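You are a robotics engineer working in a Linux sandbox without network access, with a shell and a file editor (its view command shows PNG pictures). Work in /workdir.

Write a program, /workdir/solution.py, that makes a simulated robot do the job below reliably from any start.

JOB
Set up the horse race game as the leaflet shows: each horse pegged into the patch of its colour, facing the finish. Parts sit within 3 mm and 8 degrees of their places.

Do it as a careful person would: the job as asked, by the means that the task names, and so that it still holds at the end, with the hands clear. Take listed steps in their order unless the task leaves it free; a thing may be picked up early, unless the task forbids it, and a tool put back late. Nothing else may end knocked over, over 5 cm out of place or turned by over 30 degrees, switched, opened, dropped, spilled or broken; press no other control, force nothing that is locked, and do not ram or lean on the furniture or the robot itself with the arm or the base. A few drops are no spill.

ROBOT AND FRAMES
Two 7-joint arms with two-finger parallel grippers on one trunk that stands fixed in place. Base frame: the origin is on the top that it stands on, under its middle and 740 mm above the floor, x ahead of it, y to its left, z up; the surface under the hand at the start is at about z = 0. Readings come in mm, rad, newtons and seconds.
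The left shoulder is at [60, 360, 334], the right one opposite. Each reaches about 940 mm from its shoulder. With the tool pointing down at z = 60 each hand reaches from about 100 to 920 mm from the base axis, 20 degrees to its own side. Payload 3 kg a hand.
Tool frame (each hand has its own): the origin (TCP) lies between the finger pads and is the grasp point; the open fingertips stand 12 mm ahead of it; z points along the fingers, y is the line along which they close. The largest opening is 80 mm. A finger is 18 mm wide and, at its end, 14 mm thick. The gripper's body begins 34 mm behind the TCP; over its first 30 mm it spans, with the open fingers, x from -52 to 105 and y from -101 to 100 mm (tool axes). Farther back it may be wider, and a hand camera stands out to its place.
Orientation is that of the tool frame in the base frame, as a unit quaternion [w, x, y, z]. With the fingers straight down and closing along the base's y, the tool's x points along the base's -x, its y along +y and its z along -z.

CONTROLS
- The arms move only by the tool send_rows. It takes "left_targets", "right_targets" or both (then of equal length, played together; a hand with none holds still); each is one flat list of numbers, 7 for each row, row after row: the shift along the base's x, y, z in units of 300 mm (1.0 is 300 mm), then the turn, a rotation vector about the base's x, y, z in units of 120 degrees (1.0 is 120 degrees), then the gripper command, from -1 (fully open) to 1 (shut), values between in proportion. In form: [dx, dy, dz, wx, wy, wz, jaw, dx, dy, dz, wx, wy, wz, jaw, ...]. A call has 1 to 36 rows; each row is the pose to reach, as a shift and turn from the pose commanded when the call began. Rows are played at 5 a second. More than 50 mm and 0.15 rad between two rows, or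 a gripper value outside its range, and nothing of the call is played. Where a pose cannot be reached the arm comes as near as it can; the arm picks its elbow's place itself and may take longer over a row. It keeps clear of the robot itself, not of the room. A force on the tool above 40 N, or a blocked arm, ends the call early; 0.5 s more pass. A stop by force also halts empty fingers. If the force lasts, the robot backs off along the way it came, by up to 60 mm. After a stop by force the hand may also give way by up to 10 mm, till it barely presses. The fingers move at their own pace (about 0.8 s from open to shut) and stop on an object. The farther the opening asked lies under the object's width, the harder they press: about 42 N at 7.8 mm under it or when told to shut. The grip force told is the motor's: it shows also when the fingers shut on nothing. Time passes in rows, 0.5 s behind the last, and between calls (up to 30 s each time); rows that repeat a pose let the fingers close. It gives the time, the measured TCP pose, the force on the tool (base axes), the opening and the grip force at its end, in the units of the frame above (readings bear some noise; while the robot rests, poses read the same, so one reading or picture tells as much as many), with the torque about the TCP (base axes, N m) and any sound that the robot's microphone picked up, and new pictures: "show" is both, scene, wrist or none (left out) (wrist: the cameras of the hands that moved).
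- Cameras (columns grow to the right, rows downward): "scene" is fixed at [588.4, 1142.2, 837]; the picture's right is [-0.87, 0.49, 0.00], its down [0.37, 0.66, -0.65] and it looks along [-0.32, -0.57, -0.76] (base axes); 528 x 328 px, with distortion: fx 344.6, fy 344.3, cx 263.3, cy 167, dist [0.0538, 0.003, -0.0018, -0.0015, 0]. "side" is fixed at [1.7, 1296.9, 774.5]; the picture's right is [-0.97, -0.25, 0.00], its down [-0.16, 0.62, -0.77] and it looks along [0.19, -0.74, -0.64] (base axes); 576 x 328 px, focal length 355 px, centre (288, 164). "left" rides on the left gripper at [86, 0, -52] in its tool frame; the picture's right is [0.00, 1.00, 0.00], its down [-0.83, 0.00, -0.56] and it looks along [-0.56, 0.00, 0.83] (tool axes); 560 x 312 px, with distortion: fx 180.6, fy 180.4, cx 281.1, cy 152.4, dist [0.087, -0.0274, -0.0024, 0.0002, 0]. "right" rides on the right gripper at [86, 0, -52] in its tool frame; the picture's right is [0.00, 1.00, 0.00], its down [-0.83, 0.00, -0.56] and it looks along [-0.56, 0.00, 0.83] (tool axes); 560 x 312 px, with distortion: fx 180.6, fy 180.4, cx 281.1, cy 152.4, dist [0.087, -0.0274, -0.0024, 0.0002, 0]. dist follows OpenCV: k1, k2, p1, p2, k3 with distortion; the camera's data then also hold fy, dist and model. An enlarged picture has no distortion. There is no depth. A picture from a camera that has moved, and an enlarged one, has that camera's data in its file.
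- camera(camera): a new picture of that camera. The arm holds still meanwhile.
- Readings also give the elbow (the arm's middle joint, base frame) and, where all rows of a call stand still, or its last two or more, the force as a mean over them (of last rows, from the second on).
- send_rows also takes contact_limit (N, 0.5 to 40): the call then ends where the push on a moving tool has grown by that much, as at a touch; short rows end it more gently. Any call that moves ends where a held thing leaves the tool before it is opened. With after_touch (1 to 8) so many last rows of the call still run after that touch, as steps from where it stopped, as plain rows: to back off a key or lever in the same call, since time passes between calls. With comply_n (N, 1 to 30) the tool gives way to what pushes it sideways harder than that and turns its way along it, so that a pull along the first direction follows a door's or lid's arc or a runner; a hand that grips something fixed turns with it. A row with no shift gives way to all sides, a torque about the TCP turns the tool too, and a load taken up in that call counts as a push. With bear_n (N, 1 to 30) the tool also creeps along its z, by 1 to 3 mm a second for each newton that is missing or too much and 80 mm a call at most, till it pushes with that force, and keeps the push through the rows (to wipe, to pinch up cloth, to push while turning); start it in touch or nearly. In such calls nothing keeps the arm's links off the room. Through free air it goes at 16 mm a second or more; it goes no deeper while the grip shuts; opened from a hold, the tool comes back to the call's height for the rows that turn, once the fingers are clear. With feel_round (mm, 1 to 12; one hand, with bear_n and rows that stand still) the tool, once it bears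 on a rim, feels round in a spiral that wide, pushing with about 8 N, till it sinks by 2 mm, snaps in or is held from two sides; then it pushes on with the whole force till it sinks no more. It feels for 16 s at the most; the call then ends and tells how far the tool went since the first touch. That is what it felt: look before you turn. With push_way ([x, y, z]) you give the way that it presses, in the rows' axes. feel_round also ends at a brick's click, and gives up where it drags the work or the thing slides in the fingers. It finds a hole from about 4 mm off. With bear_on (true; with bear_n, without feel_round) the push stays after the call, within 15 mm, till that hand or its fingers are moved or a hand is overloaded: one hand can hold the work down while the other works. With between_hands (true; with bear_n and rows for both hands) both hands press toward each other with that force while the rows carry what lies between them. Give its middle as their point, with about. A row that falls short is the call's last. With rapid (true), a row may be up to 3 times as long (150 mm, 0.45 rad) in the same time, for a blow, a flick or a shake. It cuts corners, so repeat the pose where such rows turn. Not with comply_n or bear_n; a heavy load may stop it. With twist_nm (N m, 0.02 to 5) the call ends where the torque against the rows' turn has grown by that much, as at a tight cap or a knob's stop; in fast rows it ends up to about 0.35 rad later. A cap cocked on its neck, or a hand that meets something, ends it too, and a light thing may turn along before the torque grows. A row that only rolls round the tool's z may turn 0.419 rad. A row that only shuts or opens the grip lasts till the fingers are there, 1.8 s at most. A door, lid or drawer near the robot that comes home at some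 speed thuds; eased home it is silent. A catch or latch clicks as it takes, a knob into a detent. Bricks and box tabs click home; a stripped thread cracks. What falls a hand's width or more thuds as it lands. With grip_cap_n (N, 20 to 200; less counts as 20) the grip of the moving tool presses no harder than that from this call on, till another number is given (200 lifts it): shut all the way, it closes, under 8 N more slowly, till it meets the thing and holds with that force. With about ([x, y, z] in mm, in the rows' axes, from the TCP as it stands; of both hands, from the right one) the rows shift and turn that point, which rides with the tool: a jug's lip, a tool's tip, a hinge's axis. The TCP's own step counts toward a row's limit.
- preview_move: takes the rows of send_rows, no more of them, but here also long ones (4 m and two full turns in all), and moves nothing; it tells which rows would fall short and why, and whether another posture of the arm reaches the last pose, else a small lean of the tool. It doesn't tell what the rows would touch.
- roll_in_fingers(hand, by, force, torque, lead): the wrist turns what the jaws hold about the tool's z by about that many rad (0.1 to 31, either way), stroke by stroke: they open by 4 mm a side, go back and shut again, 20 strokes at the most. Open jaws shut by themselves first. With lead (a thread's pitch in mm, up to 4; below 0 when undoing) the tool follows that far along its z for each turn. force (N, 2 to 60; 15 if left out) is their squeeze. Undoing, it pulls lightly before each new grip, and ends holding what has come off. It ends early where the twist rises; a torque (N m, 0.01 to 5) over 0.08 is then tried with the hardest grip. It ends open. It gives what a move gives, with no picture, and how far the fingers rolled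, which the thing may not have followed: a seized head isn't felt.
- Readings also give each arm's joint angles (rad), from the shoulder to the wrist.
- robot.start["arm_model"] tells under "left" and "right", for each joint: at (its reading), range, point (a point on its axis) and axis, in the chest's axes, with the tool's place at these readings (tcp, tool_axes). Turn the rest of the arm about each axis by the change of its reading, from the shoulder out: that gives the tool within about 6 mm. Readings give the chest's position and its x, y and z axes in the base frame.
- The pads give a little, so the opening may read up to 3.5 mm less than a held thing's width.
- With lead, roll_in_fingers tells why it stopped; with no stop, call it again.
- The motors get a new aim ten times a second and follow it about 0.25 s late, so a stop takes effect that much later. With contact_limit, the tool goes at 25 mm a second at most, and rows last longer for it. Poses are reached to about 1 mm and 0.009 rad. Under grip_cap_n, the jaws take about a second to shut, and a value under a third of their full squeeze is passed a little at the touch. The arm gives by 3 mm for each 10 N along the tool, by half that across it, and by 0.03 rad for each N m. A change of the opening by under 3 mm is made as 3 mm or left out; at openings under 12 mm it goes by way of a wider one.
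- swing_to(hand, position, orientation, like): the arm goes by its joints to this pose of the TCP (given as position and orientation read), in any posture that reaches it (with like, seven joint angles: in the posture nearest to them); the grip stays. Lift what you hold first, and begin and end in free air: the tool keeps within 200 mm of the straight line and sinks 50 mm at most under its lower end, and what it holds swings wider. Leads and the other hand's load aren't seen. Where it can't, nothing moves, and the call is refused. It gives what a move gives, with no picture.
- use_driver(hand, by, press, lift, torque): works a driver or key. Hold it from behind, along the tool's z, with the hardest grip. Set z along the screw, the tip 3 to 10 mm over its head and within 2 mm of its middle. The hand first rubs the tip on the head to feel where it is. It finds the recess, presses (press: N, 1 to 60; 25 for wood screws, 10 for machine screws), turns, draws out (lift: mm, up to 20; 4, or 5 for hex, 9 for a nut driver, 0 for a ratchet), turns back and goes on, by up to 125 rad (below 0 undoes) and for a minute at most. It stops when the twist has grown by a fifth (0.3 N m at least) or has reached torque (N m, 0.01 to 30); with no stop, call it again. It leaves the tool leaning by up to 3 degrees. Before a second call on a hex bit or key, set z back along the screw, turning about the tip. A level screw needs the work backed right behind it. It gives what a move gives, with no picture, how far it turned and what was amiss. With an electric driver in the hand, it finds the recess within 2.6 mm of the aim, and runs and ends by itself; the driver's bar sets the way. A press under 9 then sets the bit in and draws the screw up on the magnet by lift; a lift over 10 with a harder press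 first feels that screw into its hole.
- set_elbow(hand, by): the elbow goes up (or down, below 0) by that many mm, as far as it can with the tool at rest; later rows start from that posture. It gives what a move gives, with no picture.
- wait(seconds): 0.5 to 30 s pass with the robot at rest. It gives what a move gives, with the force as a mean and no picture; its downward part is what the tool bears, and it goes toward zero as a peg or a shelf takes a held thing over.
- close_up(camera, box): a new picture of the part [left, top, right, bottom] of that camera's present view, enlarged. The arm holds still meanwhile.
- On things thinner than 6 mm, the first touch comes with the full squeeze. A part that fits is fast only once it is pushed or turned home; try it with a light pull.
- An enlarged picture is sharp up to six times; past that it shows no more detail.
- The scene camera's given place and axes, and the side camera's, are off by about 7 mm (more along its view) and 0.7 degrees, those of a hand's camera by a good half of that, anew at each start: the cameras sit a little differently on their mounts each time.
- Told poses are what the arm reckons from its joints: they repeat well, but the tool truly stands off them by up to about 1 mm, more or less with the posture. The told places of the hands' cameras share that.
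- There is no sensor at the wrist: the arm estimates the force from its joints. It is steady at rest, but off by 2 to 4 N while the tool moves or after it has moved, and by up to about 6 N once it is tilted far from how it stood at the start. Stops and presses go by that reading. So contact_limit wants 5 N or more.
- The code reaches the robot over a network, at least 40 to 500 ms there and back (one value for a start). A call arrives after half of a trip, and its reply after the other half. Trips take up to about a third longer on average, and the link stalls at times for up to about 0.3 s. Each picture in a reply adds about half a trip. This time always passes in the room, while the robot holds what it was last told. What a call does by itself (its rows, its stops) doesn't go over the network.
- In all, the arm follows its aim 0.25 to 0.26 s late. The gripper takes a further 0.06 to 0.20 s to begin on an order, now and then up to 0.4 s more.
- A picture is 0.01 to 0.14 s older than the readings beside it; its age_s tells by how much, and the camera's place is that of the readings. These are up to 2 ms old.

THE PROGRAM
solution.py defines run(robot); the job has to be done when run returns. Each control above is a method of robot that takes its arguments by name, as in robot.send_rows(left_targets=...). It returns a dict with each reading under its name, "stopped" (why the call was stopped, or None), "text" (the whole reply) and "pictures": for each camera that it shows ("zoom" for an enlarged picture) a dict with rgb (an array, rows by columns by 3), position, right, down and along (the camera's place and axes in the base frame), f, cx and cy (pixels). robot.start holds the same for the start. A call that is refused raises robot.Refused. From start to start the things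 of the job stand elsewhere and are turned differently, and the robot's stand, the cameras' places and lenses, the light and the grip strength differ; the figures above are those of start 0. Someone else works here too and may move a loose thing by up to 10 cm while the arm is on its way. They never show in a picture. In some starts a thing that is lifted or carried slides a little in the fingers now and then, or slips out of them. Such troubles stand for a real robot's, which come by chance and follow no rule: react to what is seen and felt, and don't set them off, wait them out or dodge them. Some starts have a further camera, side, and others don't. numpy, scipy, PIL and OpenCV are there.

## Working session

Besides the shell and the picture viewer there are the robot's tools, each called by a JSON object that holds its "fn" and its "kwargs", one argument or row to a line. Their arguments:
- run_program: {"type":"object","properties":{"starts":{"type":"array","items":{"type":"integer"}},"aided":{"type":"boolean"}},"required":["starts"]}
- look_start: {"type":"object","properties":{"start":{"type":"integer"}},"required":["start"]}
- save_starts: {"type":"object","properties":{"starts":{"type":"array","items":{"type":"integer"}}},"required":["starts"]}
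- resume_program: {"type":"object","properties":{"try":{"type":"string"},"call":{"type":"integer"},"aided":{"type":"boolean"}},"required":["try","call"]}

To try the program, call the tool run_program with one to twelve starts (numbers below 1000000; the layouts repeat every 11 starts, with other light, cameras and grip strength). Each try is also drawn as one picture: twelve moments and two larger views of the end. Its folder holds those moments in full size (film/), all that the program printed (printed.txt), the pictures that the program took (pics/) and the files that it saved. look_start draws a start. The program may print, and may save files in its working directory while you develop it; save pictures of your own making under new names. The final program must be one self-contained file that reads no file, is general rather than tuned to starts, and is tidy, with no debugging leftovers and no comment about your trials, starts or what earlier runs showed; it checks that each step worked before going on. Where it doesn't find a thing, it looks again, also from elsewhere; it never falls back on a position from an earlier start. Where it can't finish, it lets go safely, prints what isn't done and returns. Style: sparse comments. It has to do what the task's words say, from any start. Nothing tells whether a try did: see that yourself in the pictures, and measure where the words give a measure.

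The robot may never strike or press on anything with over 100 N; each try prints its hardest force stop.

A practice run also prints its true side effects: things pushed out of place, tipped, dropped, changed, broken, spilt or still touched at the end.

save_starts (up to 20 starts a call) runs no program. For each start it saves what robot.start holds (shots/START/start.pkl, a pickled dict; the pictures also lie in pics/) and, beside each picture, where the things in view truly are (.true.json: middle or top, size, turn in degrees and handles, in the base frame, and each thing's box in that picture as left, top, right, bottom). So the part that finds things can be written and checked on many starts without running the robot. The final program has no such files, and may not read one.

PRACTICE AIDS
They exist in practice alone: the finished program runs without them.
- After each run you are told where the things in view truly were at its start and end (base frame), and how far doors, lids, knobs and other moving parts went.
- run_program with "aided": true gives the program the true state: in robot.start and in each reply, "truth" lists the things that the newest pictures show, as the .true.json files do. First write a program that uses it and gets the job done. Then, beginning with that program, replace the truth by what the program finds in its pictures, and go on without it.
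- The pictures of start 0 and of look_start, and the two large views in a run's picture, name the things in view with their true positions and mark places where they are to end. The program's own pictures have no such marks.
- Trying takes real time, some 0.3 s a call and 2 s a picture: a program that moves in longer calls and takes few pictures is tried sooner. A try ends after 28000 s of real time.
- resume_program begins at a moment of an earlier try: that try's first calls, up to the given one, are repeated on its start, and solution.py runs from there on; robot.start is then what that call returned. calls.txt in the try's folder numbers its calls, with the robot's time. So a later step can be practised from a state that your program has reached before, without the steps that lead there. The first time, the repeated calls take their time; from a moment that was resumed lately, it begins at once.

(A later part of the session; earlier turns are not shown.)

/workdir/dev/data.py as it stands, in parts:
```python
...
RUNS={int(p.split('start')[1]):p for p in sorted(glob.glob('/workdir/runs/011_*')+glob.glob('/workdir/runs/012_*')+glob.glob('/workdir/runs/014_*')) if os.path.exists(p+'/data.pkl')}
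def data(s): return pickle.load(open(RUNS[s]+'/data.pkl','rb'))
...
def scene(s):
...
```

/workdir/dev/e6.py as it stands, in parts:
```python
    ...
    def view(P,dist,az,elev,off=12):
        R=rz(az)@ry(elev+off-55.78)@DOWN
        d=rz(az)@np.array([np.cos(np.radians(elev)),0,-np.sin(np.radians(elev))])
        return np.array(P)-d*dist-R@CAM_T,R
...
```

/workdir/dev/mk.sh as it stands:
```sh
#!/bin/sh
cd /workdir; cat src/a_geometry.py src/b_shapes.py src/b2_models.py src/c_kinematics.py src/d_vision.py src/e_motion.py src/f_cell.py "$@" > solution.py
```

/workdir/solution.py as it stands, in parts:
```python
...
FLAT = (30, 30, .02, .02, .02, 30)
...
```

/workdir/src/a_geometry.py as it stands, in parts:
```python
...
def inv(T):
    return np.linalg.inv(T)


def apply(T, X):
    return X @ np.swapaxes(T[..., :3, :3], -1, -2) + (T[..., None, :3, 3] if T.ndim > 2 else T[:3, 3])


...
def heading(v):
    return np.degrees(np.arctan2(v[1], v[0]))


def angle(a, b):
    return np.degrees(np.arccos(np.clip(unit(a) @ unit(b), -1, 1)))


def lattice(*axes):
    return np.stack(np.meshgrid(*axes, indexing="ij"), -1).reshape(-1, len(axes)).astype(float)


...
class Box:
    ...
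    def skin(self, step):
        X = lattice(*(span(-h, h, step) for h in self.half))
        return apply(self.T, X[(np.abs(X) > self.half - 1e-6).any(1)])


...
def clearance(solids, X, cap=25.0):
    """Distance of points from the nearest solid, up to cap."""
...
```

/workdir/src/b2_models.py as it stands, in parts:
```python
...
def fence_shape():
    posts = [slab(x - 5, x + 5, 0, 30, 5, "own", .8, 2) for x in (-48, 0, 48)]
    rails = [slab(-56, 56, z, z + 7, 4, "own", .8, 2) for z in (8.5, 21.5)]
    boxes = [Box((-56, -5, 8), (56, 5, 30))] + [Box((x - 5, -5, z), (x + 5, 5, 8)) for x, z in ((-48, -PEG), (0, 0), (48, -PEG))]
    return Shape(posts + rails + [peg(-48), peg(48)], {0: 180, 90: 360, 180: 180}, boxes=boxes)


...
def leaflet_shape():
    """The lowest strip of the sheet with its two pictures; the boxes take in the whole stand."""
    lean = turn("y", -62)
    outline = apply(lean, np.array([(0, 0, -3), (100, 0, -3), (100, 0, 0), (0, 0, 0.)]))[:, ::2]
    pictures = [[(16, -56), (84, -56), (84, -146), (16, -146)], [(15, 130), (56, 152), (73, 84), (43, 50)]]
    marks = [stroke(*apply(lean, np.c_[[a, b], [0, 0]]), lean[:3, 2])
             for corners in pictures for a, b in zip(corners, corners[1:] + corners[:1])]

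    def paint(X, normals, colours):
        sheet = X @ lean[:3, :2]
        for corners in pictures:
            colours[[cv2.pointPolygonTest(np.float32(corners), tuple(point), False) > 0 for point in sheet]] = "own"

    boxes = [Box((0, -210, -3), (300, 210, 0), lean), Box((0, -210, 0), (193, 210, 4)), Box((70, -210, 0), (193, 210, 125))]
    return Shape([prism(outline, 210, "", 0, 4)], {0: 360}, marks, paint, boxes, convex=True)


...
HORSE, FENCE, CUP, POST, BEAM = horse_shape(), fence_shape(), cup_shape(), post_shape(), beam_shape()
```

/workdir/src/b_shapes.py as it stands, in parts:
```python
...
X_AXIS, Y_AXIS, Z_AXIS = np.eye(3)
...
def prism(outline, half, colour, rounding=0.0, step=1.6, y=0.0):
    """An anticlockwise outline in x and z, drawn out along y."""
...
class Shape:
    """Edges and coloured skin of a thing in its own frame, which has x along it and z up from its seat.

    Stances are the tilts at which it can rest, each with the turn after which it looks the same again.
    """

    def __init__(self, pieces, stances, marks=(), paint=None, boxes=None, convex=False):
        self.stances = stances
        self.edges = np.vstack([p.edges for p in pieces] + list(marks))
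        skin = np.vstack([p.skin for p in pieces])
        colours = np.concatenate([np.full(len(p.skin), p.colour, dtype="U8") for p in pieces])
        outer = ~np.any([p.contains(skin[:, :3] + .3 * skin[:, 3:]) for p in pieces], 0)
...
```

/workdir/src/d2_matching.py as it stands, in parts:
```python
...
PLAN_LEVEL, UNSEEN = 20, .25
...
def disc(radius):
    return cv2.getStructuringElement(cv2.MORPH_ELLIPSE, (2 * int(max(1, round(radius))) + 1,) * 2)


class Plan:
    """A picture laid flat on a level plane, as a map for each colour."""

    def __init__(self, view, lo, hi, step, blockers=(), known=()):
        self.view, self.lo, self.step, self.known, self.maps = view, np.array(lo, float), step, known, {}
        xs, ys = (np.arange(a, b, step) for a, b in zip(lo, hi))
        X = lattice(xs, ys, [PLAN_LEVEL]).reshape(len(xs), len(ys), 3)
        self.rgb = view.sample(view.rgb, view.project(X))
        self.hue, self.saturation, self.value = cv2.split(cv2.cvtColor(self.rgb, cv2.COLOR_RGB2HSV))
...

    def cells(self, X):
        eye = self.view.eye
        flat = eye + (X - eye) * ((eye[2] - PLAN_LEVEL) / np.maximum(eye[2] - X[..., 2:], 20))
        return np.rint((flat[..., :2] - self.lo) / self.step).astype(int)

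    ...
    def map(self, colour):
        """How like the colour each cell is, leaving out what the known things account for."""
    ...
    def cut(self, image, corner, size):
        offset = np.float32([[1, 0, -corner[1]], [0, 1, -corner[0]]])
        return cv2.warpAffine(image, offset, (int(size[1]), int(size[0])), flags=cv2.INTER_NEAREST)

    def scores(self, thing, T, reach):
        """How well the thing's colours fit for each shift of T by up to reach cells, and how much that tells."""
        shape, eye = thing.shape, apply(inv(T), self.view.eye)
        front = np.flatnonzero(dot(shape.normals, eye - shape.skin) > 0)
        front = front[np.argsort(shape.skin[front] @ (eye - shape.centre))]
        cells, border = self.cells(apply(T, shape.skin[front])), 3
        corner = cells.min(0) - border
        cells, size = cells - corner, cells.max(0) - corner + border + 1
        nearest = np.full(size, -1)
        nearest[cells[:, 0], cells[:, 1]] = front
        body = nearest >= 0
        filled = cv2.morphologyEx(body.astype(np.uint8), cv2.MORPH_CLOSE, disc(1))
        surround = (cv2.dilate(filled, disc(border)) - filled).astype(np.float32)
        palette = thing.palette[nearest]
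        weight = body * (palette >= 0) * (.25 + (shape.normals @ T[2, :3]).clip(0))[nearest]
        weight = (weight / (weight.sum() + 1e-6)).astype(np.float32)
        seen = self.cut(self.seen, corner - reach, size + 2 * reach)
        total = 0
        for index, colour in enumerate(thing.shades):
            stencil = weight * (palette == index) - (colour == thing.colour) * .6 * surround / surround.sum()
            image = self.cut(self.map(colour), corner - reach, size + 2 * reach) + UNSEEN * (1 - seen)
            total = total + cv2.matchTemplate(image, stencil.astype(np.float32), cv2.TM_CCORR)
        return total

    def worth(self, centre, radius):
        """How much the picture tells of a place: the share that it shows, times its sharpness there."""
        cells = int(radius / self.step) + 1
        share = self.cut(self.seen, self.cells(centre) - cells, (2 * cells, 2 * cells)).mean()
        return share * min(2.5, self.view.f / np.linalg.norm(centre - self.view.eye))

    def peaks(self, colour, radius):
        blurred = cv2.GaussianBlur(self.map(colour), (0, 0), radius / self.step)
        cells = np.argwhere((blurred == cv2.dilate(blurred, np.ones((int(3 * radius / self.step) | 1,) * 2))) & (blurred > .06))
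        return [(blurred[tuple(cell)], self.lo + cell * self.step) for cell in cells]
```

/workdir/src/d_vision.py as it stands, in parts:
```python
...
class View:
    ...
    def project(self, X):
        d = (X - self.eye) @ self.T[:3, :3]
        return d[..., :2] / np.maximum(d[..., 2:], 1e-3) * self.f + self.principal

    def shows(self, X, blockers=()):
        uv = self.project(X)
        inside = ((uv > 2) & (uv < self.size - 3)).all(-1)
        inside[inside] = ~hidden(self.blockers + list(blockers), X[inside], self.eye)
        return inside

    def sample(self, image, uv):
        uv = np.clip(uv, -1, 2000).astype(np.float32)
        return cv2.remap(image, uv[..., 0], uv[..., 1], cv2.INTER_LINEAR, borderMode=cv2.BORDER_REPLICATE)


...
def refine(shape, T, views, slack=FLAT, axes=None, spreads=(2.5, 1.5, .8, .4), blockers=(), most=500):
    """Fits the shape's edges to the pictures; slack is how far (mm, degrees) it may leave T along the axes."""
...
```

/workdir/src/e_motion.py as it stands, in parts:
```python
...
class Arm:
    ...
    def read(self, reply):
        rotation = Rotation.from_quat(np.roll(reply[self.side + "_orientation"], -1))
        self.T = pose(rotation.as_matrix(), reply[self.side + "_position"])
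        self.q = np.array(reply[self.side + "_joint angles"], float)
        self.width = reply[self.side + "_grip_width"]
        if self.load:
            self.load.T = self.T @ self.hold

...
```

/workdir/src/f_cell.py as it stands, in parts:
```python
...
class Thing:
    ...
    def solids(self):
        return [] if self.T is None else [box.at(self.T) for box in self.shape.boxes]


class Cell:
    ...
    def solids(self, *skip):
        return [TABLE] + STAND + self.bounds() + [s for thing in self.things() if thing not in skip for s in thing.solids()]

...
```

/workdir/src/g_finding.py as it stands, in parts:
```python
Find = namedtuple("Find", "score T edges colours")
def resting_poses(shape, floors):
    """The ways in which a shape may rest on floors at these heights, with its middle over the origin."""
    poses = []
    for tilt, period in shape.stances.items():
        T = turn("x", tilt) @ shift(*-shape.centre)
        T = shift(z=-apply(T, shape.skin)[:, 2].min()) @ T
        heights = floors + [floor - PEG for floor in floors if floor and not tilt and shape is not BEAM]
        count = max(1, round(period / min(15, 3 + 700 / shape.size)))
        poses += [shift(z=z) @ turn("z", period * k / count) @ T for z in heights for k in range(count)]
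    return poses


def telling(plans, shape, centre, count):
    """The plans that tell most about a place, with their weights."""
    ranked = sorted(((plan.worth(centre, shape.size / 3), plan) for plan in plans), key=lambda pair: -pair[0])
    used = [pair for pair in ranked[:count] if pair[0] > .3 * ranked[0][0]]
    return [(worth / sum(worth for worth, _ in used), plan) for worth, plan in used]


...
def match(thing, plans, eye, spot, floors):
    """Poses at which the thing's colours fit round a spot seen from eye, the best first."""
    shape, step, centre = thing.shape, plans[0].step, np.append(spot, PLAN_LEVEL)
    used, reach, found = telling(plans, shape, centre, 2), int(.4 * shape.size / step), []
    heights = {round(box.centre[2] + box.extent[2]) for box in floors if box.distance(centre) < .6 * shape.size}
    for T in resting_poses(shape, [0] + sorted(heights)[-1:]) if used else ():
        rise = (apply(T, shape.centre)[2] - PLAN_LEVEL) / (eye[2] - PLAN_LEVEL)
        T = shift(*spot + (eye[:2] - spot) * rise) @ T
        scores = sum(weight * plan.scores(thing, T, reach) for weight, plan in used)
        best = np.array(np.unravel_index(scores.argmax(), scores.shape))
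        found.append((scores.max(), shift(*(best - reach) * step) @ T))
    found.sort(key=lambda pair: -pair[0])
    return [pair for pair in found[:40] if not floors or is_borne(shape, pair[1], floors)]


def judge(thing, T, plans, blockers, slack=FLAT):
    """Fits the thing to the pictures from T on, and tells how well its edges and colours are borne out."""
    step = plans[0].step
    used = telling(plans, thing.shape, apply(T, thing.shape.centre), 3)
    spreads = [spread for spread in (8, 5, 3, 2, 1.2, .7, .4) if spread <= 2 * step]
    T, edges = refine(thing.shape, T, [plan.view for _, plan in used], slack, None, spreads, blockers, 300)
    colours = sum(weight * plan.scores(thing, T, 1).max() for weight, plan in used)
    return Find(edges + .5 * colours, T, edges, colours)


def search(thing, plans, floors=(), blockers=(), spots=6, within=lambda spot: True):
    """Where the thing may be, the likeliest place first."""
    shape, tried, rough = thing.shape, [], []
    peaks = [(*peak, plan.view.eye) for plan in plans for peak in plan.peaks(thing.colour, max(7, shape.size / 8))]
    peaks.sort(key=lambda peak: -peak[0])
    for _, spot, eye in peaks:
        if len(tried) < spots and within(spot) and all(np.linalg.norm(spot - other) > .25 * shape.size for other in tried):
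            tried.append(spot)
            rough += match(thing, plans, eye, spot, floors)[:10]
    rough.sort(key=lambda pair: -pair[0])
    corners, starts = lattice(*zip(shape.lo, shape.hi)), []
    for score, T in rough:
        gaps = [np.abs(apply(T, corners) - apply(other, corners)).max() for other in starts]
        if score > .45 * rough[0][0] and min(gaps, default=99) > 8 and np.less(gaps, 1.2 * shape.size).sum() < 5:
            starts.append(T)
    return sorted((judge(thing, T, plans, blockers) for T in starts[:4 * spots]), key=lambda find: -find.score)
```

```bash
cd /workdir && python3 - <<'E'
p='src/b2_models.py'; s=open(p).read()
s=s.replace('Shape([prism(outline, 210, "", 0, 4)], {0: 360}, marks','Shape([prism(outline, 210, "", 0, 4)], {0: 40}, marks')
open(p,'w').write(s)
p='src/b_shapes.py'; s=open(p).read()
s=s.replace('each with the turn after which it looks the same again','each with the range of headings worth trying')
open(p,'w').write(s)
p='src/g_finding.py'; s=open(p).read()
s=s.replace('period * k / count)','period * (k / count - .5))').replace("min(15, 3 + 700 / shape.size)","min(15, 4.5 + 600 / shape.size)")
s=s.replace(", within=lambda spot: True","").replace(" and within(spot)","")
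open(p,'w').write(s)
E
cat > dev/m3.py <<'E'
MORE=('d2_matching','g_finding')
exec(open('/workdir/dev/data.py').read())
def terr(th,T,tr):
    n=th.name if 'horse' in th.name else {'fence':'white fence'}.get(th.name,th.name); C=apply(T,th.shape.centre)
    ts=[t for t in tr if n in t['name']]; t=min(ts,key=lambda t:np.linalg.norm(C-t['centre'])); per={HORSE:360,FENCE:180,BEAM:180}.get(th.shape,1)
    dy=(heading(T[:3,0])-t['yaw']-90*(th.shape is BEAM)+per/2)%per-per/2; dt=angle(T[:3,2],Z_AXIS)-t['tilt']; dp=np.linalg.norm(C-t['centre'])
    return dp<6 and abs(dy)<8 and abs(dt)<8, dp, dy, dt
for s in [int(a) for a in sys.argv[1:]] or sorted(RUNS):
    d,c,tr,V=scene(s); B=c.board.T; x,y=B[:2,3]; get=lambda n:[t for t in tr if n in t['name']][0]
    t0=time.time()
    f=search(c.leaflet,[Plan(v,(x+140,y-400),(720,y+400),4) for v in V],spots=3); t=get('leaflet'); c.leaflet.T=f[0].T
    print(s,'leaflet',f[0][2].round(2),f[0][3].round(2),(apply(f[0].T,np.array([96.5,0,0]))[:2]-t['centre'][:2]).round(),round(heading(f[0].T[:3,0])-t['yaw']-90,1),np.array([x.score for x in f if np.linalg.norm(x.T-f[0].T)>10][:2]))
    P=[Plan(v,(-60,y-520),(720,y+600),4,c.leaflet.solids()[:1],[c.board]) for v in V]
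    for b in c.blocks: b.T=search(b,P,spots=3)[0].T
    floors=[s for t in [c.board]+c.blocks for s in t.solids()]; bl=floors+c.leaflet.solids()[:1]; known=[c.board]
    P=[Plan(v,(-60,y-500),(700,y+600),1.5,c.leaflet.solids()[:1],known) for v in V]; line=''
    for th in c.parts[::-1]:
        t1=time.time()
        for p in P: p.maps.pop(th.colour,None)
        f=search(th,P,floors,bl); 
        if not f: print('  NONE',th.name); continue
        E=[terr(th,x.T,tr) for x in f]; th.T=f[0].T; known.append(th)
        far=max([x.score for x,e in zip(f,E) if e[1]>30],default=0); near=max([x.score for x,e in zip(f,E) if not e[0] and e[1]<=30],default=0); good=max([x.score for x,e in zip(f,E) if e[0]],default=0)
        line+=f' {th.name[:3]}{"" if E[0][0] else "!!"} {good:.2f}/{near:.2f}/{far:.2f}'
        if not E[0][0]: print('   BAD',th.name,np.array(E[0][1:]),apply(th.T,th.shape.centre),f[0][2:])
    print('  ',line,round(time.time()-t0),flush=True)
E
(python3 dev/m3.py 0 1 2 3 4 5 6 > /tmp/a.txt 2>&1 & python3 dev/m3.py 7 8 9 10 11 19 30 > /tmp/b.txt 2>&1; wait; cat /tmp/a.txt /tmp/b.txt) | sed 's/np.float[0-9]*//g; s/array//g'
```

```text
0 leaflet 0.48 0.48 [1. 1.] 0.4 [0.45]
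   BAD fence [10.12  0.26  0.  ] [359.07 204.53  40.  ] ((0.4284801226228677), (0.6481774569192043))
   BAD fence [396.96  -0.35  90.  ] [542.08 554.34   5.  ] ((0.4195935253569375), (0.2397756651918978))
   BAD fence [146.13  84.93 180.  ] [281.74  79.37  20.  ] ((0.22480049898717513), (0.5204974150899527))
    bea 0.84/0.73/0.00 pos 0.68/0.49/0.33 pos 0.66/0.49/0.33 cup 0.71/0.58/0.42 fen 1.05/0.75/0.49 fen!! 0.00/0.75/0.49 fen!! 0.00/0.00/0.54 fen!! 0.00/0.00/0.49 pur 1.01/0.88/0.00 ora 1.01/0.74/0.39 bla 1.00/0.72/0.49 red 1.05/0.79/0.00 blu 1.05/0.77/0.00 yel 0.89/0.78/0.39 46
1 leaflet 0.51 0.41 [ 2. -1.] -1.1 [0.4  0.31]
   BAD fence [400.56   2.81 180.  ] [528.97 349.71  20.  ] ((0.30819033137024177), (0.24420152335063935))
   BAD fence [271.99  -3.28 180.  ] [525.58 199.32  20.  ] ((0.21530575810133878), (0.2775637086101342))
   BAD fence [157.43  87.7    0.  ] [ 368.46 -165.14   20.  ] ((0.1741471834460064), (0.307445641352434))
   BAD fence [136.13 -82.53 180.  ] [ 279.46 -139.5    20.  ] ((0.18848979939011565), (0.26756475718623113))
    bea 0.85/0.55/0.00 pos 0.80/0.00/0.37 pos 0.78/0.48/0.37 cup 0.77/0.58/0.50 fen!! 0.00/0.00/0.43 fen!! 0.00/0.00/0.35 fen!! 0.00/0.00/0.33 fen!! 0.00/0.00/0.32 pur 0.99/0.73/0.00 ora 0.91/0.76/0.31 bla 0.95/0.67/0.53 red 0.83/0.59/0.00 blu 1.00/0.85/0.00 yel 0.88/0.75/0.00 46
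2 leaflet 0.45 0.42 [2. 1.] -0.5 []
   BAD fence [365.38   6.23  90.  ] [530.28 218.84   5.  ] ((0.5180036855808374), (0.3186299533109754))
   BAD fence [216.75   9.51 180.  ] [-69.39 -42.7   20.  ] ((0.24785891460320966), (0.25592711567878723))
   BAD fence [113.51  43.03 180.  ] [ 260.31 -234.45   20.  ] ((0.17825163122961157), (0.33756153716077963))
   BAD black horse [20.73 -1.72  0.  ] [379.44 673.68  24.66] ((0.2113212978247391), (0.5003381371498108))
    bea 0.87/0.40/0.32 pos 0.68/0.00/0.54 pos 0.65/0.00/0.54 cup 0.75/0.53/0.54 fen!! 0.00/0.00/0.68 fen!! 0.00/0.00/0.38 fen!! 0.00/0.00/0.35 fen 0.80/0.77/0.36 pur 0.96/0.74/0.00 ora 0.76/0.69/0.00 bla!! 0.00/0.46/0.38 red 1.06/0.79/0.00 blu 1.10/0.74/0.00 yel 0.81/0.70/0.35 39
3 leaflet 0.45 0.39 [ 0. -1.] -0.2 [0.55 0.31]
   BAD fence [405.72   0.52 180.  ] [524.55  99.26  20.  ] ((0.3843603188199335), (0.3295345103746912))
   BAD fence [273.06   0.62 180.  ] [524.9  -73.63  20.  ] ((0.2940024253607993), (0.32551107423690495))
   BAD fence [143.34 -85.69 180.  ] [ 279.6  -386.54   20.  ] ((0.21920673517054762), (0.452917312968223))
    bea 0.93/0.36/0.27 pos 0.79/0.00/0.39 pos 0.78/0.00/0.39 cup 0.80/0.53/0.50 fen!! 0.00/0.00/0.55 fen!! 0.00/0.00/0.46 fen!! 0.00/0.00/0.45 fen 0.72/0.50/0.35 pur 0.93/0.69/0.00 ora 0.95/0.70/0.00 bla 1.03/0.67/0.41 red 0.86/0.67/0.32 blu 0.88/0.77/0.00 yel 0.84/0.75/0.27 46
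4 leaflet 0.44 0.37 [-0. -1.] 0.2 []
   BAD cup [470.78   0.48  87.  ] [248.54 635.3   31.72] ((0.28387371145202095), (0.4926869687735145))
   BAD fence [146.09  89.55  90.  ] [364.3  -33.23   5.  ] ((0.23815117853184695), (0.368105834162082))
   BAD fence [245.61  13.28  90.  ] [ 399.89 -127.11    5.  ] ((0.22780281454452797), (0.3115176333004245))
   BAD fence [239.76  -0.33 180.  ] [ 377.33 -129.3    20.  ] ((0.23531278334400452), (0.23809869465342287))
   BAD fence [374.    41.67 180.  ] [524.55 470.2   20.  ] ((0.3794375614699221), (0.27260931780497516))
   BAD black horse [881.45  94.96  93.  ] [423.21 -71.04   6.26] ((0.2227841346676104), (0.4072412806804191))
    bea 0.95/0.68/0.34 pos 0.83/0.55/0.36 pos 0.71/0.48/0.34 cup!! 0.00/0.00/0.53 fen!! 0.00/0.00/0.42 fen!! 0.00/0.00/0.38 fen!! 0.00/0.00/0.35 fen!! 0.00/0.00/0.52 pur 1.16/0.72/0.00 ora 0.95/0.78/0.00 bla!! 0.00/0.40/0.43 red 1.05/0.80/0.00 blu 0.97/0.76/0.00 yel 0.88/0.74/0.32 47
5 leaflet 0.49 0.27 [ 2. -3.] 0.1 [0.28 0.23]
   BAD fence [24.51  1.59  0.  ] [303.5  179.32  20.  ] ((0.27725502539682195), (0.4518584341258312))
   BAD fence [201.06  22.94   0.  ] [416.98 -90.56  20.  ] ((0.24153402159766602), (0.3039128848607062))
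   BAD fence [214.41  18.55   0.  ] [ 396.05 -109.13   20.  ] ((0.24213030684260106), (0.29497077624256285))
   BAD fence [386.37  88.73   0.  ] [519.28 514.7   20.  ] ((0.27249245189685206), (0.433960484023211))
    bea 0.95/0.62/0.38 pos 0.63/0.43/0.42 pos 0.60/0.00/0.39 cup 0.63/0.53/0.55 fen!! 0.00/0.50/0.48 fen!! 0.00/0.00/0.39 fen!! 0.00/0.00/0.39 fen!! 0.00/0.00/0.49 pur 0.98/0.76/0.36 ora 0.89/0.69/0.00 bla 0.78/0.57/0.45 red 0.90/0.78/0.00 blu 0.89/0.75/0.00 yel 0.88/0.70/0.00 51
6 leaflet 0.42 0.32 [-2. -1.] -0.0 [0.3 0.3]
   BAD fence [210.04  -4.3  180.  ] [494.31 158.76  20.  ] ((0.24758605832661978), (0.37594157472790085))
   BAD fence [333.27  -1.89  90.  ] [507.45 293.2    5.  ] ((0.4678898359615064), (0.2494427226883949))
   BAD fence [48.81 -0.63  0.  ] [ 32.72 222.98  20.  ] ((0.3032174898724044), (0.21995485698893566))
   BAD black horse [ 9.54 -0.25  0.  ] [515.45 650.84  24.66] ((0.31649240128100364), (0.5304501406212334))
    bea 0.87/0.43/0.39 pos 0.94/0.00/0.49 pos 0.94/0.00/0.49 cup 0.91/0.54/0.48 fen!! 0.00/0.00/0.44 fen!! 0.00/0.00/0.59 fen 0.81/0.34/0.39 fen!! 0.00/0.00/0.41 pur 0.89/0.68/0.00 ora 0.90/0.78/0.00 bla!! 0.00/0.58/0.44 red 1.10/0.81/0.00 blu 0.76/0.59/0.00 yel 0.83/0.68/0.00 48
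7 leaflet 0.52 0.28 [ 1. -0.] 0.5 [0.24 0.23]
   BAD fence [399.41   2.57   0.  ] [515.71 476.67  20.  ] ((0.21995031025655343), (0.4390710979805199))
   BAD fence [195.49   2.49  90.  ] [521.56 229.93   5.  ] ((0.5576184256604696), (0.2531815947517666))
   BAD fence [188.86  30.43  90.  ] [386.81 -83.83   5.  ] ((0.24380986919107164), (0.3391319547524865))
   BAD fence [239.22  22.45 180.  ] [ 391.53 -135.44   20.  ] ((0.22922344347115986), (0.25639969106789656))
    bea 0.91/0.68/0.34 pos 0.78/0.28/0.55 pos 0.79/0.54/0.55 cup 0.77/0.49/0.48 fen!! 0.00/0.00/0.44 fen!! 0.00/0.00/0.68 fen!! 0.00/0.00/0.41 fen!! 0.00/0.00/0.36 pur 0.98/0.92/0.00 ora 0.84/0.79/0.00 bla 0.90/0.57/0.45 red 0.95/0.71/0.00 blu 1.03/0.78/0.00 yel 0.96/0.75/0.00 51
8 leaflet 0.55 0.39 [-1.  1.] 0.1 [0.4  0.35]
   BAD fence [445.04  -8.14 180.  ] [ 520.05 -408.43   20.  ] ((0.35218001530667425), (0.39311643000012886))
   BAD fence [267.74  -1.48 180.  ] [ 510.48 -680.71   20.  ] ((0.3250772348957714), (0.3588331688819212))
    bea 0.91/0.41/0.00 pos 0.88/0.00/0.43 pos 0.79/0.00/0.43 cup 0.90/0.48/0.57 fen!! 0.00/0.00/0.55 fen 0.92/0.69/0.51 fen 0.94/0.72/0.51 fen!! 0.00/0.00/0.50 pur 1.09/0.81/0.00 ora 1.05/0.79/0.00 bla 0.96/0.85/0.45 red 0.94/0.86/0.00 blu 1.08/0.81/0.00 yel 1.01/0.79/0.00 50
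9 leaflet 0.41 0.44 [-3.  4.] -0.6 [0.4 0.3]
   BAD fence [11.18  0.24  0.  ] [359.54 206.97  40.  ] ((0.4234147385452233), (0.6358419669856508))
   BAD fence [410.94  50.05 180.  ] [517.53 587.08  20.  ] ((0.20372137167838725), (0.49506203568343665))
    bea 0.79/0.65/0.00 pos 0.69/0.46/0.42 pos 0.64/0.58/0.37 cup 0.69/0.51/0.48 fen!! 0.69/0.74/0.47 fen 0.78/0.75/0.45 fen 0.73/0.52/0.45 fen!! 0.00/0.00/0.45 pur 0.96/0.79/0.00 ora 0.98/0.86/0.00 bla 1.00/0.75/0.51 red 0.84/0.82/0.00 blu 0.98/0.93/0.00 yel 1.02/0.78/0.00 44
10 leaflet 0.43 0.48 [-1. -0.] 0.9 []
   BAD fence [248.3   22.57  90.  ] [ 413.54 -524.54    5.  ] ((0.27251188451070074), (0.35582649131805155))
   BAD fence [366.52  35.54 180.  ] [516.24 105.45  20.  ] ((0.2599512817865689), (0.28600186422110035))
   BAD fence [134.75 -88.48  90.  ] [ 232.87 -430.18    5.  ] ((0.24360297808063902), (0.24789515544731858))
    bea 1.01/0.79/0.00 pos 0.80/0.00/0.30 pos 0.81/0.58/0.40 cup 0.87/0.00/0.57 fen 0.79/0.58/0.45 fen!! 0.00/0.00/0.45 fen!! 0.00/0.25/0.40 fen!! 0.00/0.25/0.37 pur 1.04/0.85/0.41 ora 0.97/0.78/0.00 bla 0.96/0.63/0.50 red 1.01/0.71/0.00 blu 1.03/0.91/0.00 yel 1.08/0.81/0.32 49
11 leaflet 0.43 0.47 [-0. -2.] -0.0 [0.44]
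   BAD fence [11.17  0.44  0.  ] [358.24 207.92  40.  ] ((0.43538845364708484), (0.7012850501110477))
   BAD fence [379.08  -0.77  90.  ] [540.84 534.68   5.  ] ((0.38890178923024393), (0.31376920215382864))
   BAD fence [143.16  84.93 180.  ] [285.93  80.3   20.  ] ((0.24244056568636688), (0.474871473844815))
   BAD fence [142.53  85.05 180.  ] [406.8  69.1  20. ] ((0.24786129824229886), (0.3599773952953795))
    bea 0.88/0.69/0.00 pos 0.70/0.48/0.33 pos 0.69/0.48/0.41 cup 0.71/0.57/0.49 fen!! 0.00/0.79/0.55 fen!! 0.00/0.00/0.55 fen!! 0.00/0.00/0.48 fen!! 0.00/0.00/0.43 pur 0.90/0.80/0.00 ora 0.98/0.74/0.35 bla 0.88/0.67/0.52 red 0.91/0.76/0.40 blu 0.99/0.74/0.00 yel 0.92/0.83/0.39 50
19 leaflet 0.45 0.44 [-1.  1.] -0.1 [0.37 0.35]
   BAD fence [187.85  74.44  90.  ] [  22.87 -432.55    5.  ] ((0.2784874002490955), (0.3774174153804779))
   BAD fence [448.18  -7.51 180.  ] [ 521.21 -403.49   20.  ] ((0.27771130953538675), (0.3724105208897057))
   BAD fence [267.7   -0.84 180.  ] [ 510.06 -679.94   20.  ] ((0.2406571479275159), (0.35805879105481675))
    bea 0.86/0.48/0.00 pos 0.75/0.00/0.40 pos 0.72/0.00/0.40 cup 0.81/0.54/0.62 fen!! 0.00/0.00/0.47 fen 0.76/0.63/0.46 fen!! 0.00/0.00/0.46 fen!! 0.00/0.00/0.42 pur 0.97/0.74/0.00 ora 1.04/0.78/0.00 bla 0.78/0.75/0.46 red 0.82/0.77/0.00 blu 0.84/0.66/0.00 yel 0.86/0.77/0.00 50
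30 leaflet 0.56 0.43 [-0.  1.] -0.0 [0.42 0.37]
   BAD fence [444.69  -8.35 180.  ] [ 519.6  -408.29   20.  ] ((0.3146561538369689), (0.36897910779612975))
   BAD fence [305.68  -5.02 180.  ] [ 510.73 -609.89   20.  ] ((0.2539383662295549), (0.37039132366507077))
   BAD fence [51.41  0.23  0.  ] [ 270.41 -849.41   30.  ] ((0.22203243916658796), (0.37443366804787))
    bea 0.76/0.69/0.00 pos 0.76/0.00/0.42 pos 0.72/0.00/0.42 cup 0.77/0.49/0.57 fen!! 0.00/0.00/0.50 fen 0.72/0.67/0.44 fen!! 0.00/0.00/0.44 fen!! 0.00/0.00/0.41 pur 1.05/0.78/0.00 ora 1.07/0.82/0.00 bla 1.02/0.89/0.47 red 0.89/0.85/0.00 blu 0.94/0.73/0.00 yel 0.86/0.84/0.00 51
```

```bash
cd /workdir && python3 - <<'E'
p='src/d2_matching.py'; s=open(p).read()
a=s.index('class Plan:')
s=s[:a]+'''def grain(image, scale):
    """Edges as a field of vectors at twice their angle, so that a dark and a light side count alike."""
    image = image.reshape(*image.shape[:2], -1)
    slope = (np.gradient(image, axis=0) + 1j * np.gradient(image, axis=1)) ** 2
    field = slope.mean(2) / (np.abs(slope).mean(2) + scale ** 2)
    return np.dstack([field.real, field.imag]).astype(np.float32)


class Plan:
    """A picture laid flat on a level plane, as a map for each colour."""

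    def __init__(self, view, lo, hi, step, blockers=(), known=()):
        self.view, self.lo, self.step, self.known, self.maps = view, np.array(lo, float), step, known, {}
        xs, ys = (np.arange(a, b, step) for a, b in zip(lo, hi))
        X = lattice(xs, ys, [PLAN_LEVEL]).reshape(len(xs), len(ys), 3)
        uv = view.project(X)
        self.rgb = view.sample(view.rgb, uv)
        self.hue, self.saturation, self.value = cv2.split(cv2.cvtColor(self.rgb, cv2.COLOR_RGB2HSV))
        ground = view.eye + (X[::2, ::2] - view.eye) * (view.eye[2] - 4) / (view.eye[2] - PLAN_LEVEL)
        self.seen = cv2.resize(view.shows(ground, blockers).astype(np.float32), self.hue.shape[::-1])
        self.grain = grain(view.sample(view.tone, uv), .07) * self.seen[..., None]

'''+s[s.index('    def cells('):s.index('    def scores(')]+'''    def scores(self, thing, T, reach):
        """How well the thing's colours and its outline fit, for each shift of T by up to reach cells."""
        shape, eye = thing.shape, apply(inv(T), self.view.eye)
        front = np.flatnonzero(shape.normals @ (eye - shape.centre) > 0)
        front = front[np.argsort(shape.skin[front] @ (eye - shape.centre))]
        cells, border = self.cells(apply(T, shape.skin[front])), 3
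        corner = cells.min(0) - border
        cells, size = cells - corner, cells.max(0) - corner + border + 1
        nearest = np.full(size, -1)
        nearest[cells[:, 0], cells[:, 1]] = front
        body = cv2.morphologyEx((nearest >= 0).astype(np.float32), cv2.MORPH_CLOSE, disc(1))
        surround, palette = cv2.dilate(body, disc(border)) - body, thing.palette[nearest]
        weight = (nearest >= 0) * (palette >= 0) * (.25 + (shape.normals[nearest] @ T[2, :3]).clip(0))
        outline = grain(cv2.GaussianBlur(body, (3, 3), 0), .4)
        window = corner - reach, size + 2 * reach
        colours, unseen = 0, UNSEEN * (1 - self.cut(self.seen, *window))
        for index, colour in enumerate(thing.shades):
            stencil = weight * (palette == index) / (weight.sum() + 1e-6) - (colour == thing.colour) * .6 * surround / surround.sum()
            colours += cv2.matchTemplate(self.cut(self.map(colour), *window) + unseen, stencil.astype(np.float32), cv2.TM_CCORR)
        edges = cv2.matchTemplate(self.cut(self.grain, *window), outline, cv2.TM_CCORR)
        return np.array([colours, edges / np.linalg.norm(outline, axis=2).sum()])

'''+s[s.index('    def worth('):s.index('    def peaks(')]+'''    def peaks(self, thing):
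        """Spots where the thing's colour stands out in a streak of about its size."""
        _, width, length = np.sort(thing.shape.hi - thing.shape.lo) / (2 * self.step)
        image = cv2.resize(self.map(thing.colour), None, fx=.5, fy=.5, interpolation=cv2.INTER_AREA)
        half, blur, best = int(max(.5 * length, 1.2 * width)) + 2, width / 6 + .5, 0
        u, v = np.mgrid[-half:half + 1, -half:half + 1]
        for a in np.linspace(0, np.pi, int(4 + .6 * length / blur), endpoint=False):
            along, across = u * np.cos(a) + v * np.sin(a), v * np.cos(a) - u * np.sin(a)
            middle, flanks = (np.exp(-((np.abs(across) - aside) / blur) ** 2 / 2) * (np.abs(along) < .42 * length)
                              for aside in (0, .75 * width + 1.5))
            kernel = middle / middle.sum() - flanks / flanks.sum()
            best = np.maximum(best, cv2.filter2D(image, -1, kernel, borderType=cv2.BORDER_CONSTANT))
        cells = np.argwhere((best == cv2.dilate(best, np.ones((7, 7)))) & (best > .07))
        return [(best[tuple(cell)], self.lo + (2 * cell + .5) * self.step) for cell in cells]
'''
open(p,'w').write(s)
p='src/b2_models.py'; s=open(p).read()
s=s.replace("{0: 180, 90: 360, 180: 180}","{0: 180, 90: 360}")
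open(p,'w').write(s)
p='src/g_finding.py'; s=open(p).read()
s=s.replace("int(.4 * shape.size / step)","int(max(20, .2 * shape.size) / step)")
s=s.replace("scores = sum(weight * plan.scores(thing, T, reach) for weight, plan in used)","scores = sum(weight * np.tensordot([.5, 1.2], plan.scores(thing, T, reach), 1) for weight, plan in used)")
a=s.index('def judge')
s=s[:a]+'''def judge(thing, T, plans, blockers, slack=FLAT):
    """Fits the thing to the pictures from T on, and tells how well its edges and colours are borne out."""
    shape, edges, colours = thing.shape, 0, 0
    used = telling(plans, shape, apply(T, shape.centre), 3)
    spreads = [spread for spread in (6, 4, 2.5, 1.5, .8) if spread <= 1.5 * plans[0].step]
    T, _ = refine(shape, T, [plan.view for _, plan in used], slack, None, spreads, blockers, 250)
    for weight, plan in used:
        own, support = refine(shape, T, [plan.view], (1, 1, .5, .5, .5, 1), None, (.7, .4), blockers, 300)
        edges += weight * support
        colours += weight * plan.scores(thing, own, 1)[0].max()
    return Find(edges + .5 * colours, own if len(used) == 1 else T, edges, colours)


def search(thing, plans, floors=(), blockers=(), spots=5):
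    """Where the thing may be, the likeliest place first."""
    shape, tried, rough = thing.shape, [], []
    peaks = sorted(((*peak, plan.view.eye) for plan in plans for peak in plan.peaks(thing)), key=lambda peak: -peak[0])
    for strength, spot, eye in peaks:
        if len(tried) < spots and strength > .25 * peaks[0][0] and all(np.linalg.norm(spot - other) > max(16, .16 * shape.size) for other in tried):
            tried.append(spot)
            rough += match(thing, plans, eye, spot, floors)[:10]
    rough.sort(key=lambda pair: -pair[0])
    corners, starts = lattice(*zip(shape.lo, shape.hi)), []
    for score, T in rough:
        gaps = [np.abs(apply(T, corners) - apply(other, corners)).max() for other in starts]
        if score > .45 * rough[0][0] and min(gaps, default=99) > 8 and sum(np.linalg.norm(apply(T - other, shape.centre)) < 30 for other in starts) < 4:
            starts.append(T)
    return sorted((judge(thing, T, plans, blockers) for T in starts[:4 + spots]), key=lambda find: -find.score)
'''
open(p,'w').write(s)
p='dev/m3.py'; s=open(p).read()
s=s.replace("(700,y+600),1.5,","(700,y+600),2,")
s=s.replace("""        f=search(th,P,floors,bl); 
""","""        same=[k for k in known if k.name==th.name]
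        if same: f=[x for x in f if all(clearance(k.solids(),apply(x.T,th.shape.hull)).min()>-2 for k in same)]
        else: f=search(th,P,floors,bl,{FENCE:20,POST:8}.get(th.shape,10 if th.colour=='black' else 4))
""")
open(p,'w').write(s)
E
cat > dev/both.sh <<'E'
#!/bin/sh
export OMP_NUM_THREADS=1 OPENBLAS_NUM_THREADS=1 OPENCV_FOR_THREADS_NUM=1
(python3 $1 0 1 2 3 4 5 6 > /tmp/a.txt 2>&1 & python3 $1 7 8 9 10 11 19 30 > /tmp/b.txt 2>&1; wait; cat /tmp/a.txt /tmp/b.txt) | sed 's/np.float[0-9]*//g; s/array//g'
E
chmod +x dev/both.sh; dev/both.sh dev/m3.py
```

```text
0 leaflet 0.52 0.46 [1. 1.] 0.5 [0.34]
    bea 1.05/0.82/0.40 pos 0.80/0.54/0.36 pos 0.80/0.54/0.36 cup 0.78/0.60/0.36 fen 1.04/0.88/0.48 fen 1.04/0.88/0.48 fen 1.04/0.88/0.48 fen 1.04/0.88/0.48 pur 1.13/0.93/0.00 ora 1.04/0.72/0.44 bla 0.99/0.71/0.53 red 1.06/0.80/0.00 blu 1.09/0.78/0.00 yel 0.89/0.76/0.35 44
1 leaflet 0.53 0.41 [ 2. -1.] -1.0 [0.41 0.37]
    bea 0.99/0.71/0.00 pos 0.82/0.51/0.18 pos 0.72/0.00/0.18 cup 0.74/0.61/0.63 fen 0.93/0.64/0.51 fen 0.93/0.57/0.51 fen 0.93/0.57/0.51 fen 0.93/0.57/0.51 pur 1.03/0.76/0.00 ora 0.94/0.77/0.00 bla 0.95/0.67/0.69 red 0.81/0.60/0.00 blu 1.08/0.90/0.00 yel 0.99/0.76/0.00 35
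2 leaflet 0.47 0.42 [2. 1.] -0.5 [0.34 0.3 ]
    bea 1.00/0.57/0.00 pos 0.89/0.61/0.55 pos 0.87/0.00/0.55 cup 0.86/0.62/0.52 fen 1.00/0.78/0.43 fen 1.00/0.66/0.43 fen 1.00/0.66/0.43 fen 1.00/0.66/0.43 pur 1.08/0.74/0.00 ora 0.97/0.75/0.00 bla 0.84/0.58/0.70 red 1.10/0.83/0.00 blu 1.12/0.75/0.00 yel 0.90/0.78/0.00 33
3 leaflet 0.54 0.4 [ 2. -1.] 0.5 [0.32 0.32]
    bea 1.05/0.92/0.00 pos 0.87/0.00/0.38 pos 0.87/0.00/0.38 cup 0.74/0.54/0.44 fen 1.03/0.83/0.43 fen 1.03/0.51/0.43 fen 1.03/0.51/0.43 fen 1.03/0.51/0.43 pur 1.10/0.77/0.00 ora 1.16/0.81/0.00 bla 1.02/0.67/0.55 red 1.10/0.70/0.00 blu 1.17/0.82/0.00 yel 1.02/0.81/0.00 36
4 leaflet 0.42 0.37 [-1. -2.] -0.2 [0.49 0.48]
    bea 1.10/0.84/0.30 pos 0.94/0.65/0.40 pos 0.91/0.63/0.40 cup 0.87/0.54/0.58 fen 1.04/0.81/0.51 fen 1.04/0.81/0.51 fen 1.04/0.81/0.51 fen 1.04/0.81/0.51 pur 1.17/0.75/0.00 ora 1.12/0.83/0.00 bla 0.83/0.56/0.47 red 1.13/0.87/0.00 blu 1.12/0.83/0.00 yel 1.08/0.85/0.41 41
5 leaflet 0.6 0.27 [ 1. -3.] -0.0 [0.3  0.24]
    bea 1.10/0.81/0.39 pos 0.87/0.61/0.30 pos 0.87/0.61/0.30 cup 0.92/0.55/0.53 fen 1.01/0.76/0.51 fen 1.01/0.76/0.51 fen 1.01/0.76/0.51 fen 1.01/0.76/0.51 pur 1.08/0.78/0.00 ora 1.06/0.78/0.00 bla 0.84/0.61/0.44 red 0.95/0.80/0.00 blu 0.87/0.77/0.00 yel 0.99/0.76/0.38 42
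6 leaflet 0.45 0.33 [-2. -1.] 0.0 [0.53 0.42]
    bea 1.09/0.57/0.40 pos 0.98/0.60/0.51 pos 0.97/0.00/0.51 cup 0.80/0.54/0.46 fen 1.00/0.63/0.34 fen 1.00/0.62/0.34 fen 1.00/0.62/0.34 fen 1.00/0.62/0.34 pur 1.07/0.76/0.00 ora 1.08/0.88/0.00 bla 0.80/0.65/0.45 red 1.11/0.84/0.00 blu 0.89/0.57/0.42 yel 0.94/0.72/0.00 37
7 leaflet 0.46 0.27 [ 0. -0.] 0.5 [0.28 0.25]
    bea 1.08/0.64/0.69 pos 0.93/0.62/0.43 pos 0.89/0.55/0.43 cup 0.86/0.54/0.50 fen 0.99/0.70/0.50 fen 0.99/0.70/0.50 fen 0.99/0.70/0.50 fen 0.99/0.70/0.50 pur 1.05/0.92/0.00 ora 1.00/0.88/0.40 bla 0.94/0.72/0.45 red 1.05/0.76/0.00 blu 1.07/0.80/0.00 yel 1.05/0.78/0.00 51
8 leaflet 0.57 0.39 [-1.  1.] 0.1 [0.4  0.38]
    bea 1.13/0.65/0.00 pos 1.00/0.48/0.46 pos 0.93/0.48/0.46 cup 0.83/0.50/0.56 fen 1.06/0.74/0.35 fen 1.06/0.74/0.35 fen 1.06/0.74/0.35 fen 1.06/0.74/0.35 pur 1.14/0.83/0.00 ora 1.12/0.82/0.00 bla 1.07/0.90/0.43 red 1.10/0.94/0.00 blu 1.17/0.84/0.00 yel 1.03/0.78/0.00 40
9 leaflet 0.45 0.45 [-3.  5.] -0.5 [0.47 0.37]
   BAD post [10.65  0.18  0.  ] [413.01 253.07  68.  ] ((0.5789154648616158), (0.2723603049904926))
    bea 1.09/0.84/0.00 pos 0.90/0.72/0.44 pos!! 0.68/0.72/0.44 cup 0.91/0.55/0.47 fen 0.97/0.80/0.00 fen 0.97/0.73/0.00 fen 0.97/0.73/0.00 fen 0.97/0.73/0.00 pur 1.07/0.86/0.00 ora 1.04/0.88/0.45 bla 1.00/0.73/0.56 red 1.06/0.85/0.00 blu 1.05/0.97/0.00 yel 1.10/0.79/0.00 36
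10 leaflet 0.47 0.48 [-1. -0.] 0.7 [0.53 0.28]
    bea 1.17/0.92/0.43 pos 0.92/0.60/0.44 pos 0.89/0.55/0.44 cup 0.96/0.46/0.56 fen 1.03/0.75/0.00 fen 1.03/0.65/0.00 fen 1.03/0.65/0.00 fen 1.03/0.65/0.00 pur 1.10/0.91/0.00 ora 1.00/0.83/0.37 bla 0.94/0.64/0.52 red 1.12/0.80/0.00 blu 1.14/0.98/0.00 yel 1.13/0.84/0.00 38
11 leaflet 0.46 0.46 [-0. -2.] 0.1 [0.38 0.32]
    bea 1.00/0.65/0.39 pos 0.82/0.60/0.43 pos 0.82/0.00/0.43 cup 0.73/0.58/0.50 fen 1.05/0.87/0.42 fen 1.05/0.49/0.42 fen 1.05/0.49/0.42 fen 1.05/0.49/0.42 pur 1.07/0.88/0.00 ora 1.03/0.76/0.40 bla 0.94/0.69/0.56 red 1.01/0.77/0.28 blu 1.06/0.77/0.00 yel 1.00/0.86/0.00 39
19 leaflet 0.49 0.42 [-0.  1.] -0.4 [0.39 0.36]
    bea 1.08/0.67/0.00 pos 0.89/0.39/0.40 pos 0.82/0.39/0.40 cup 0.79/0.52/0.62 fen 1.00/0.73/0.35 fen 1.00/0.73/0.35 fen 1.00/0.73/0.35 fen 1.00/0.73/0.35 pur 1.06/0.79/0.00 ora 1.06/0.78/0.00 bla 0.83/0.77/0.45 red 0.96/0.84/0.00 blu 1.08/0.74/0.00 yel 1.01/0.74/0.00 35
30 leaflet 0.58 0.43 [-0.  1.] -0.0 [0.36 0.36]
    bea 1.02/0.82/0.40 pos 0.91/0.43/0.42 pos 0.89/0.43/0.42 cup 0.81/0.51/0.60 fen 1.01/0.68/0.37 fen 1.01/0.58/0.37 fen 1.01/0.58/0.37 fen 1.01/0.58/0.37 pur 1.10/0.81/0.00 ora 1.10/0.82/0.00 bla 1.06/0.92/0.46 red 1.02/0.91/0.00 blu 1.05/0.73/0.00 yel 0.98/0.86/0.00 36
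```

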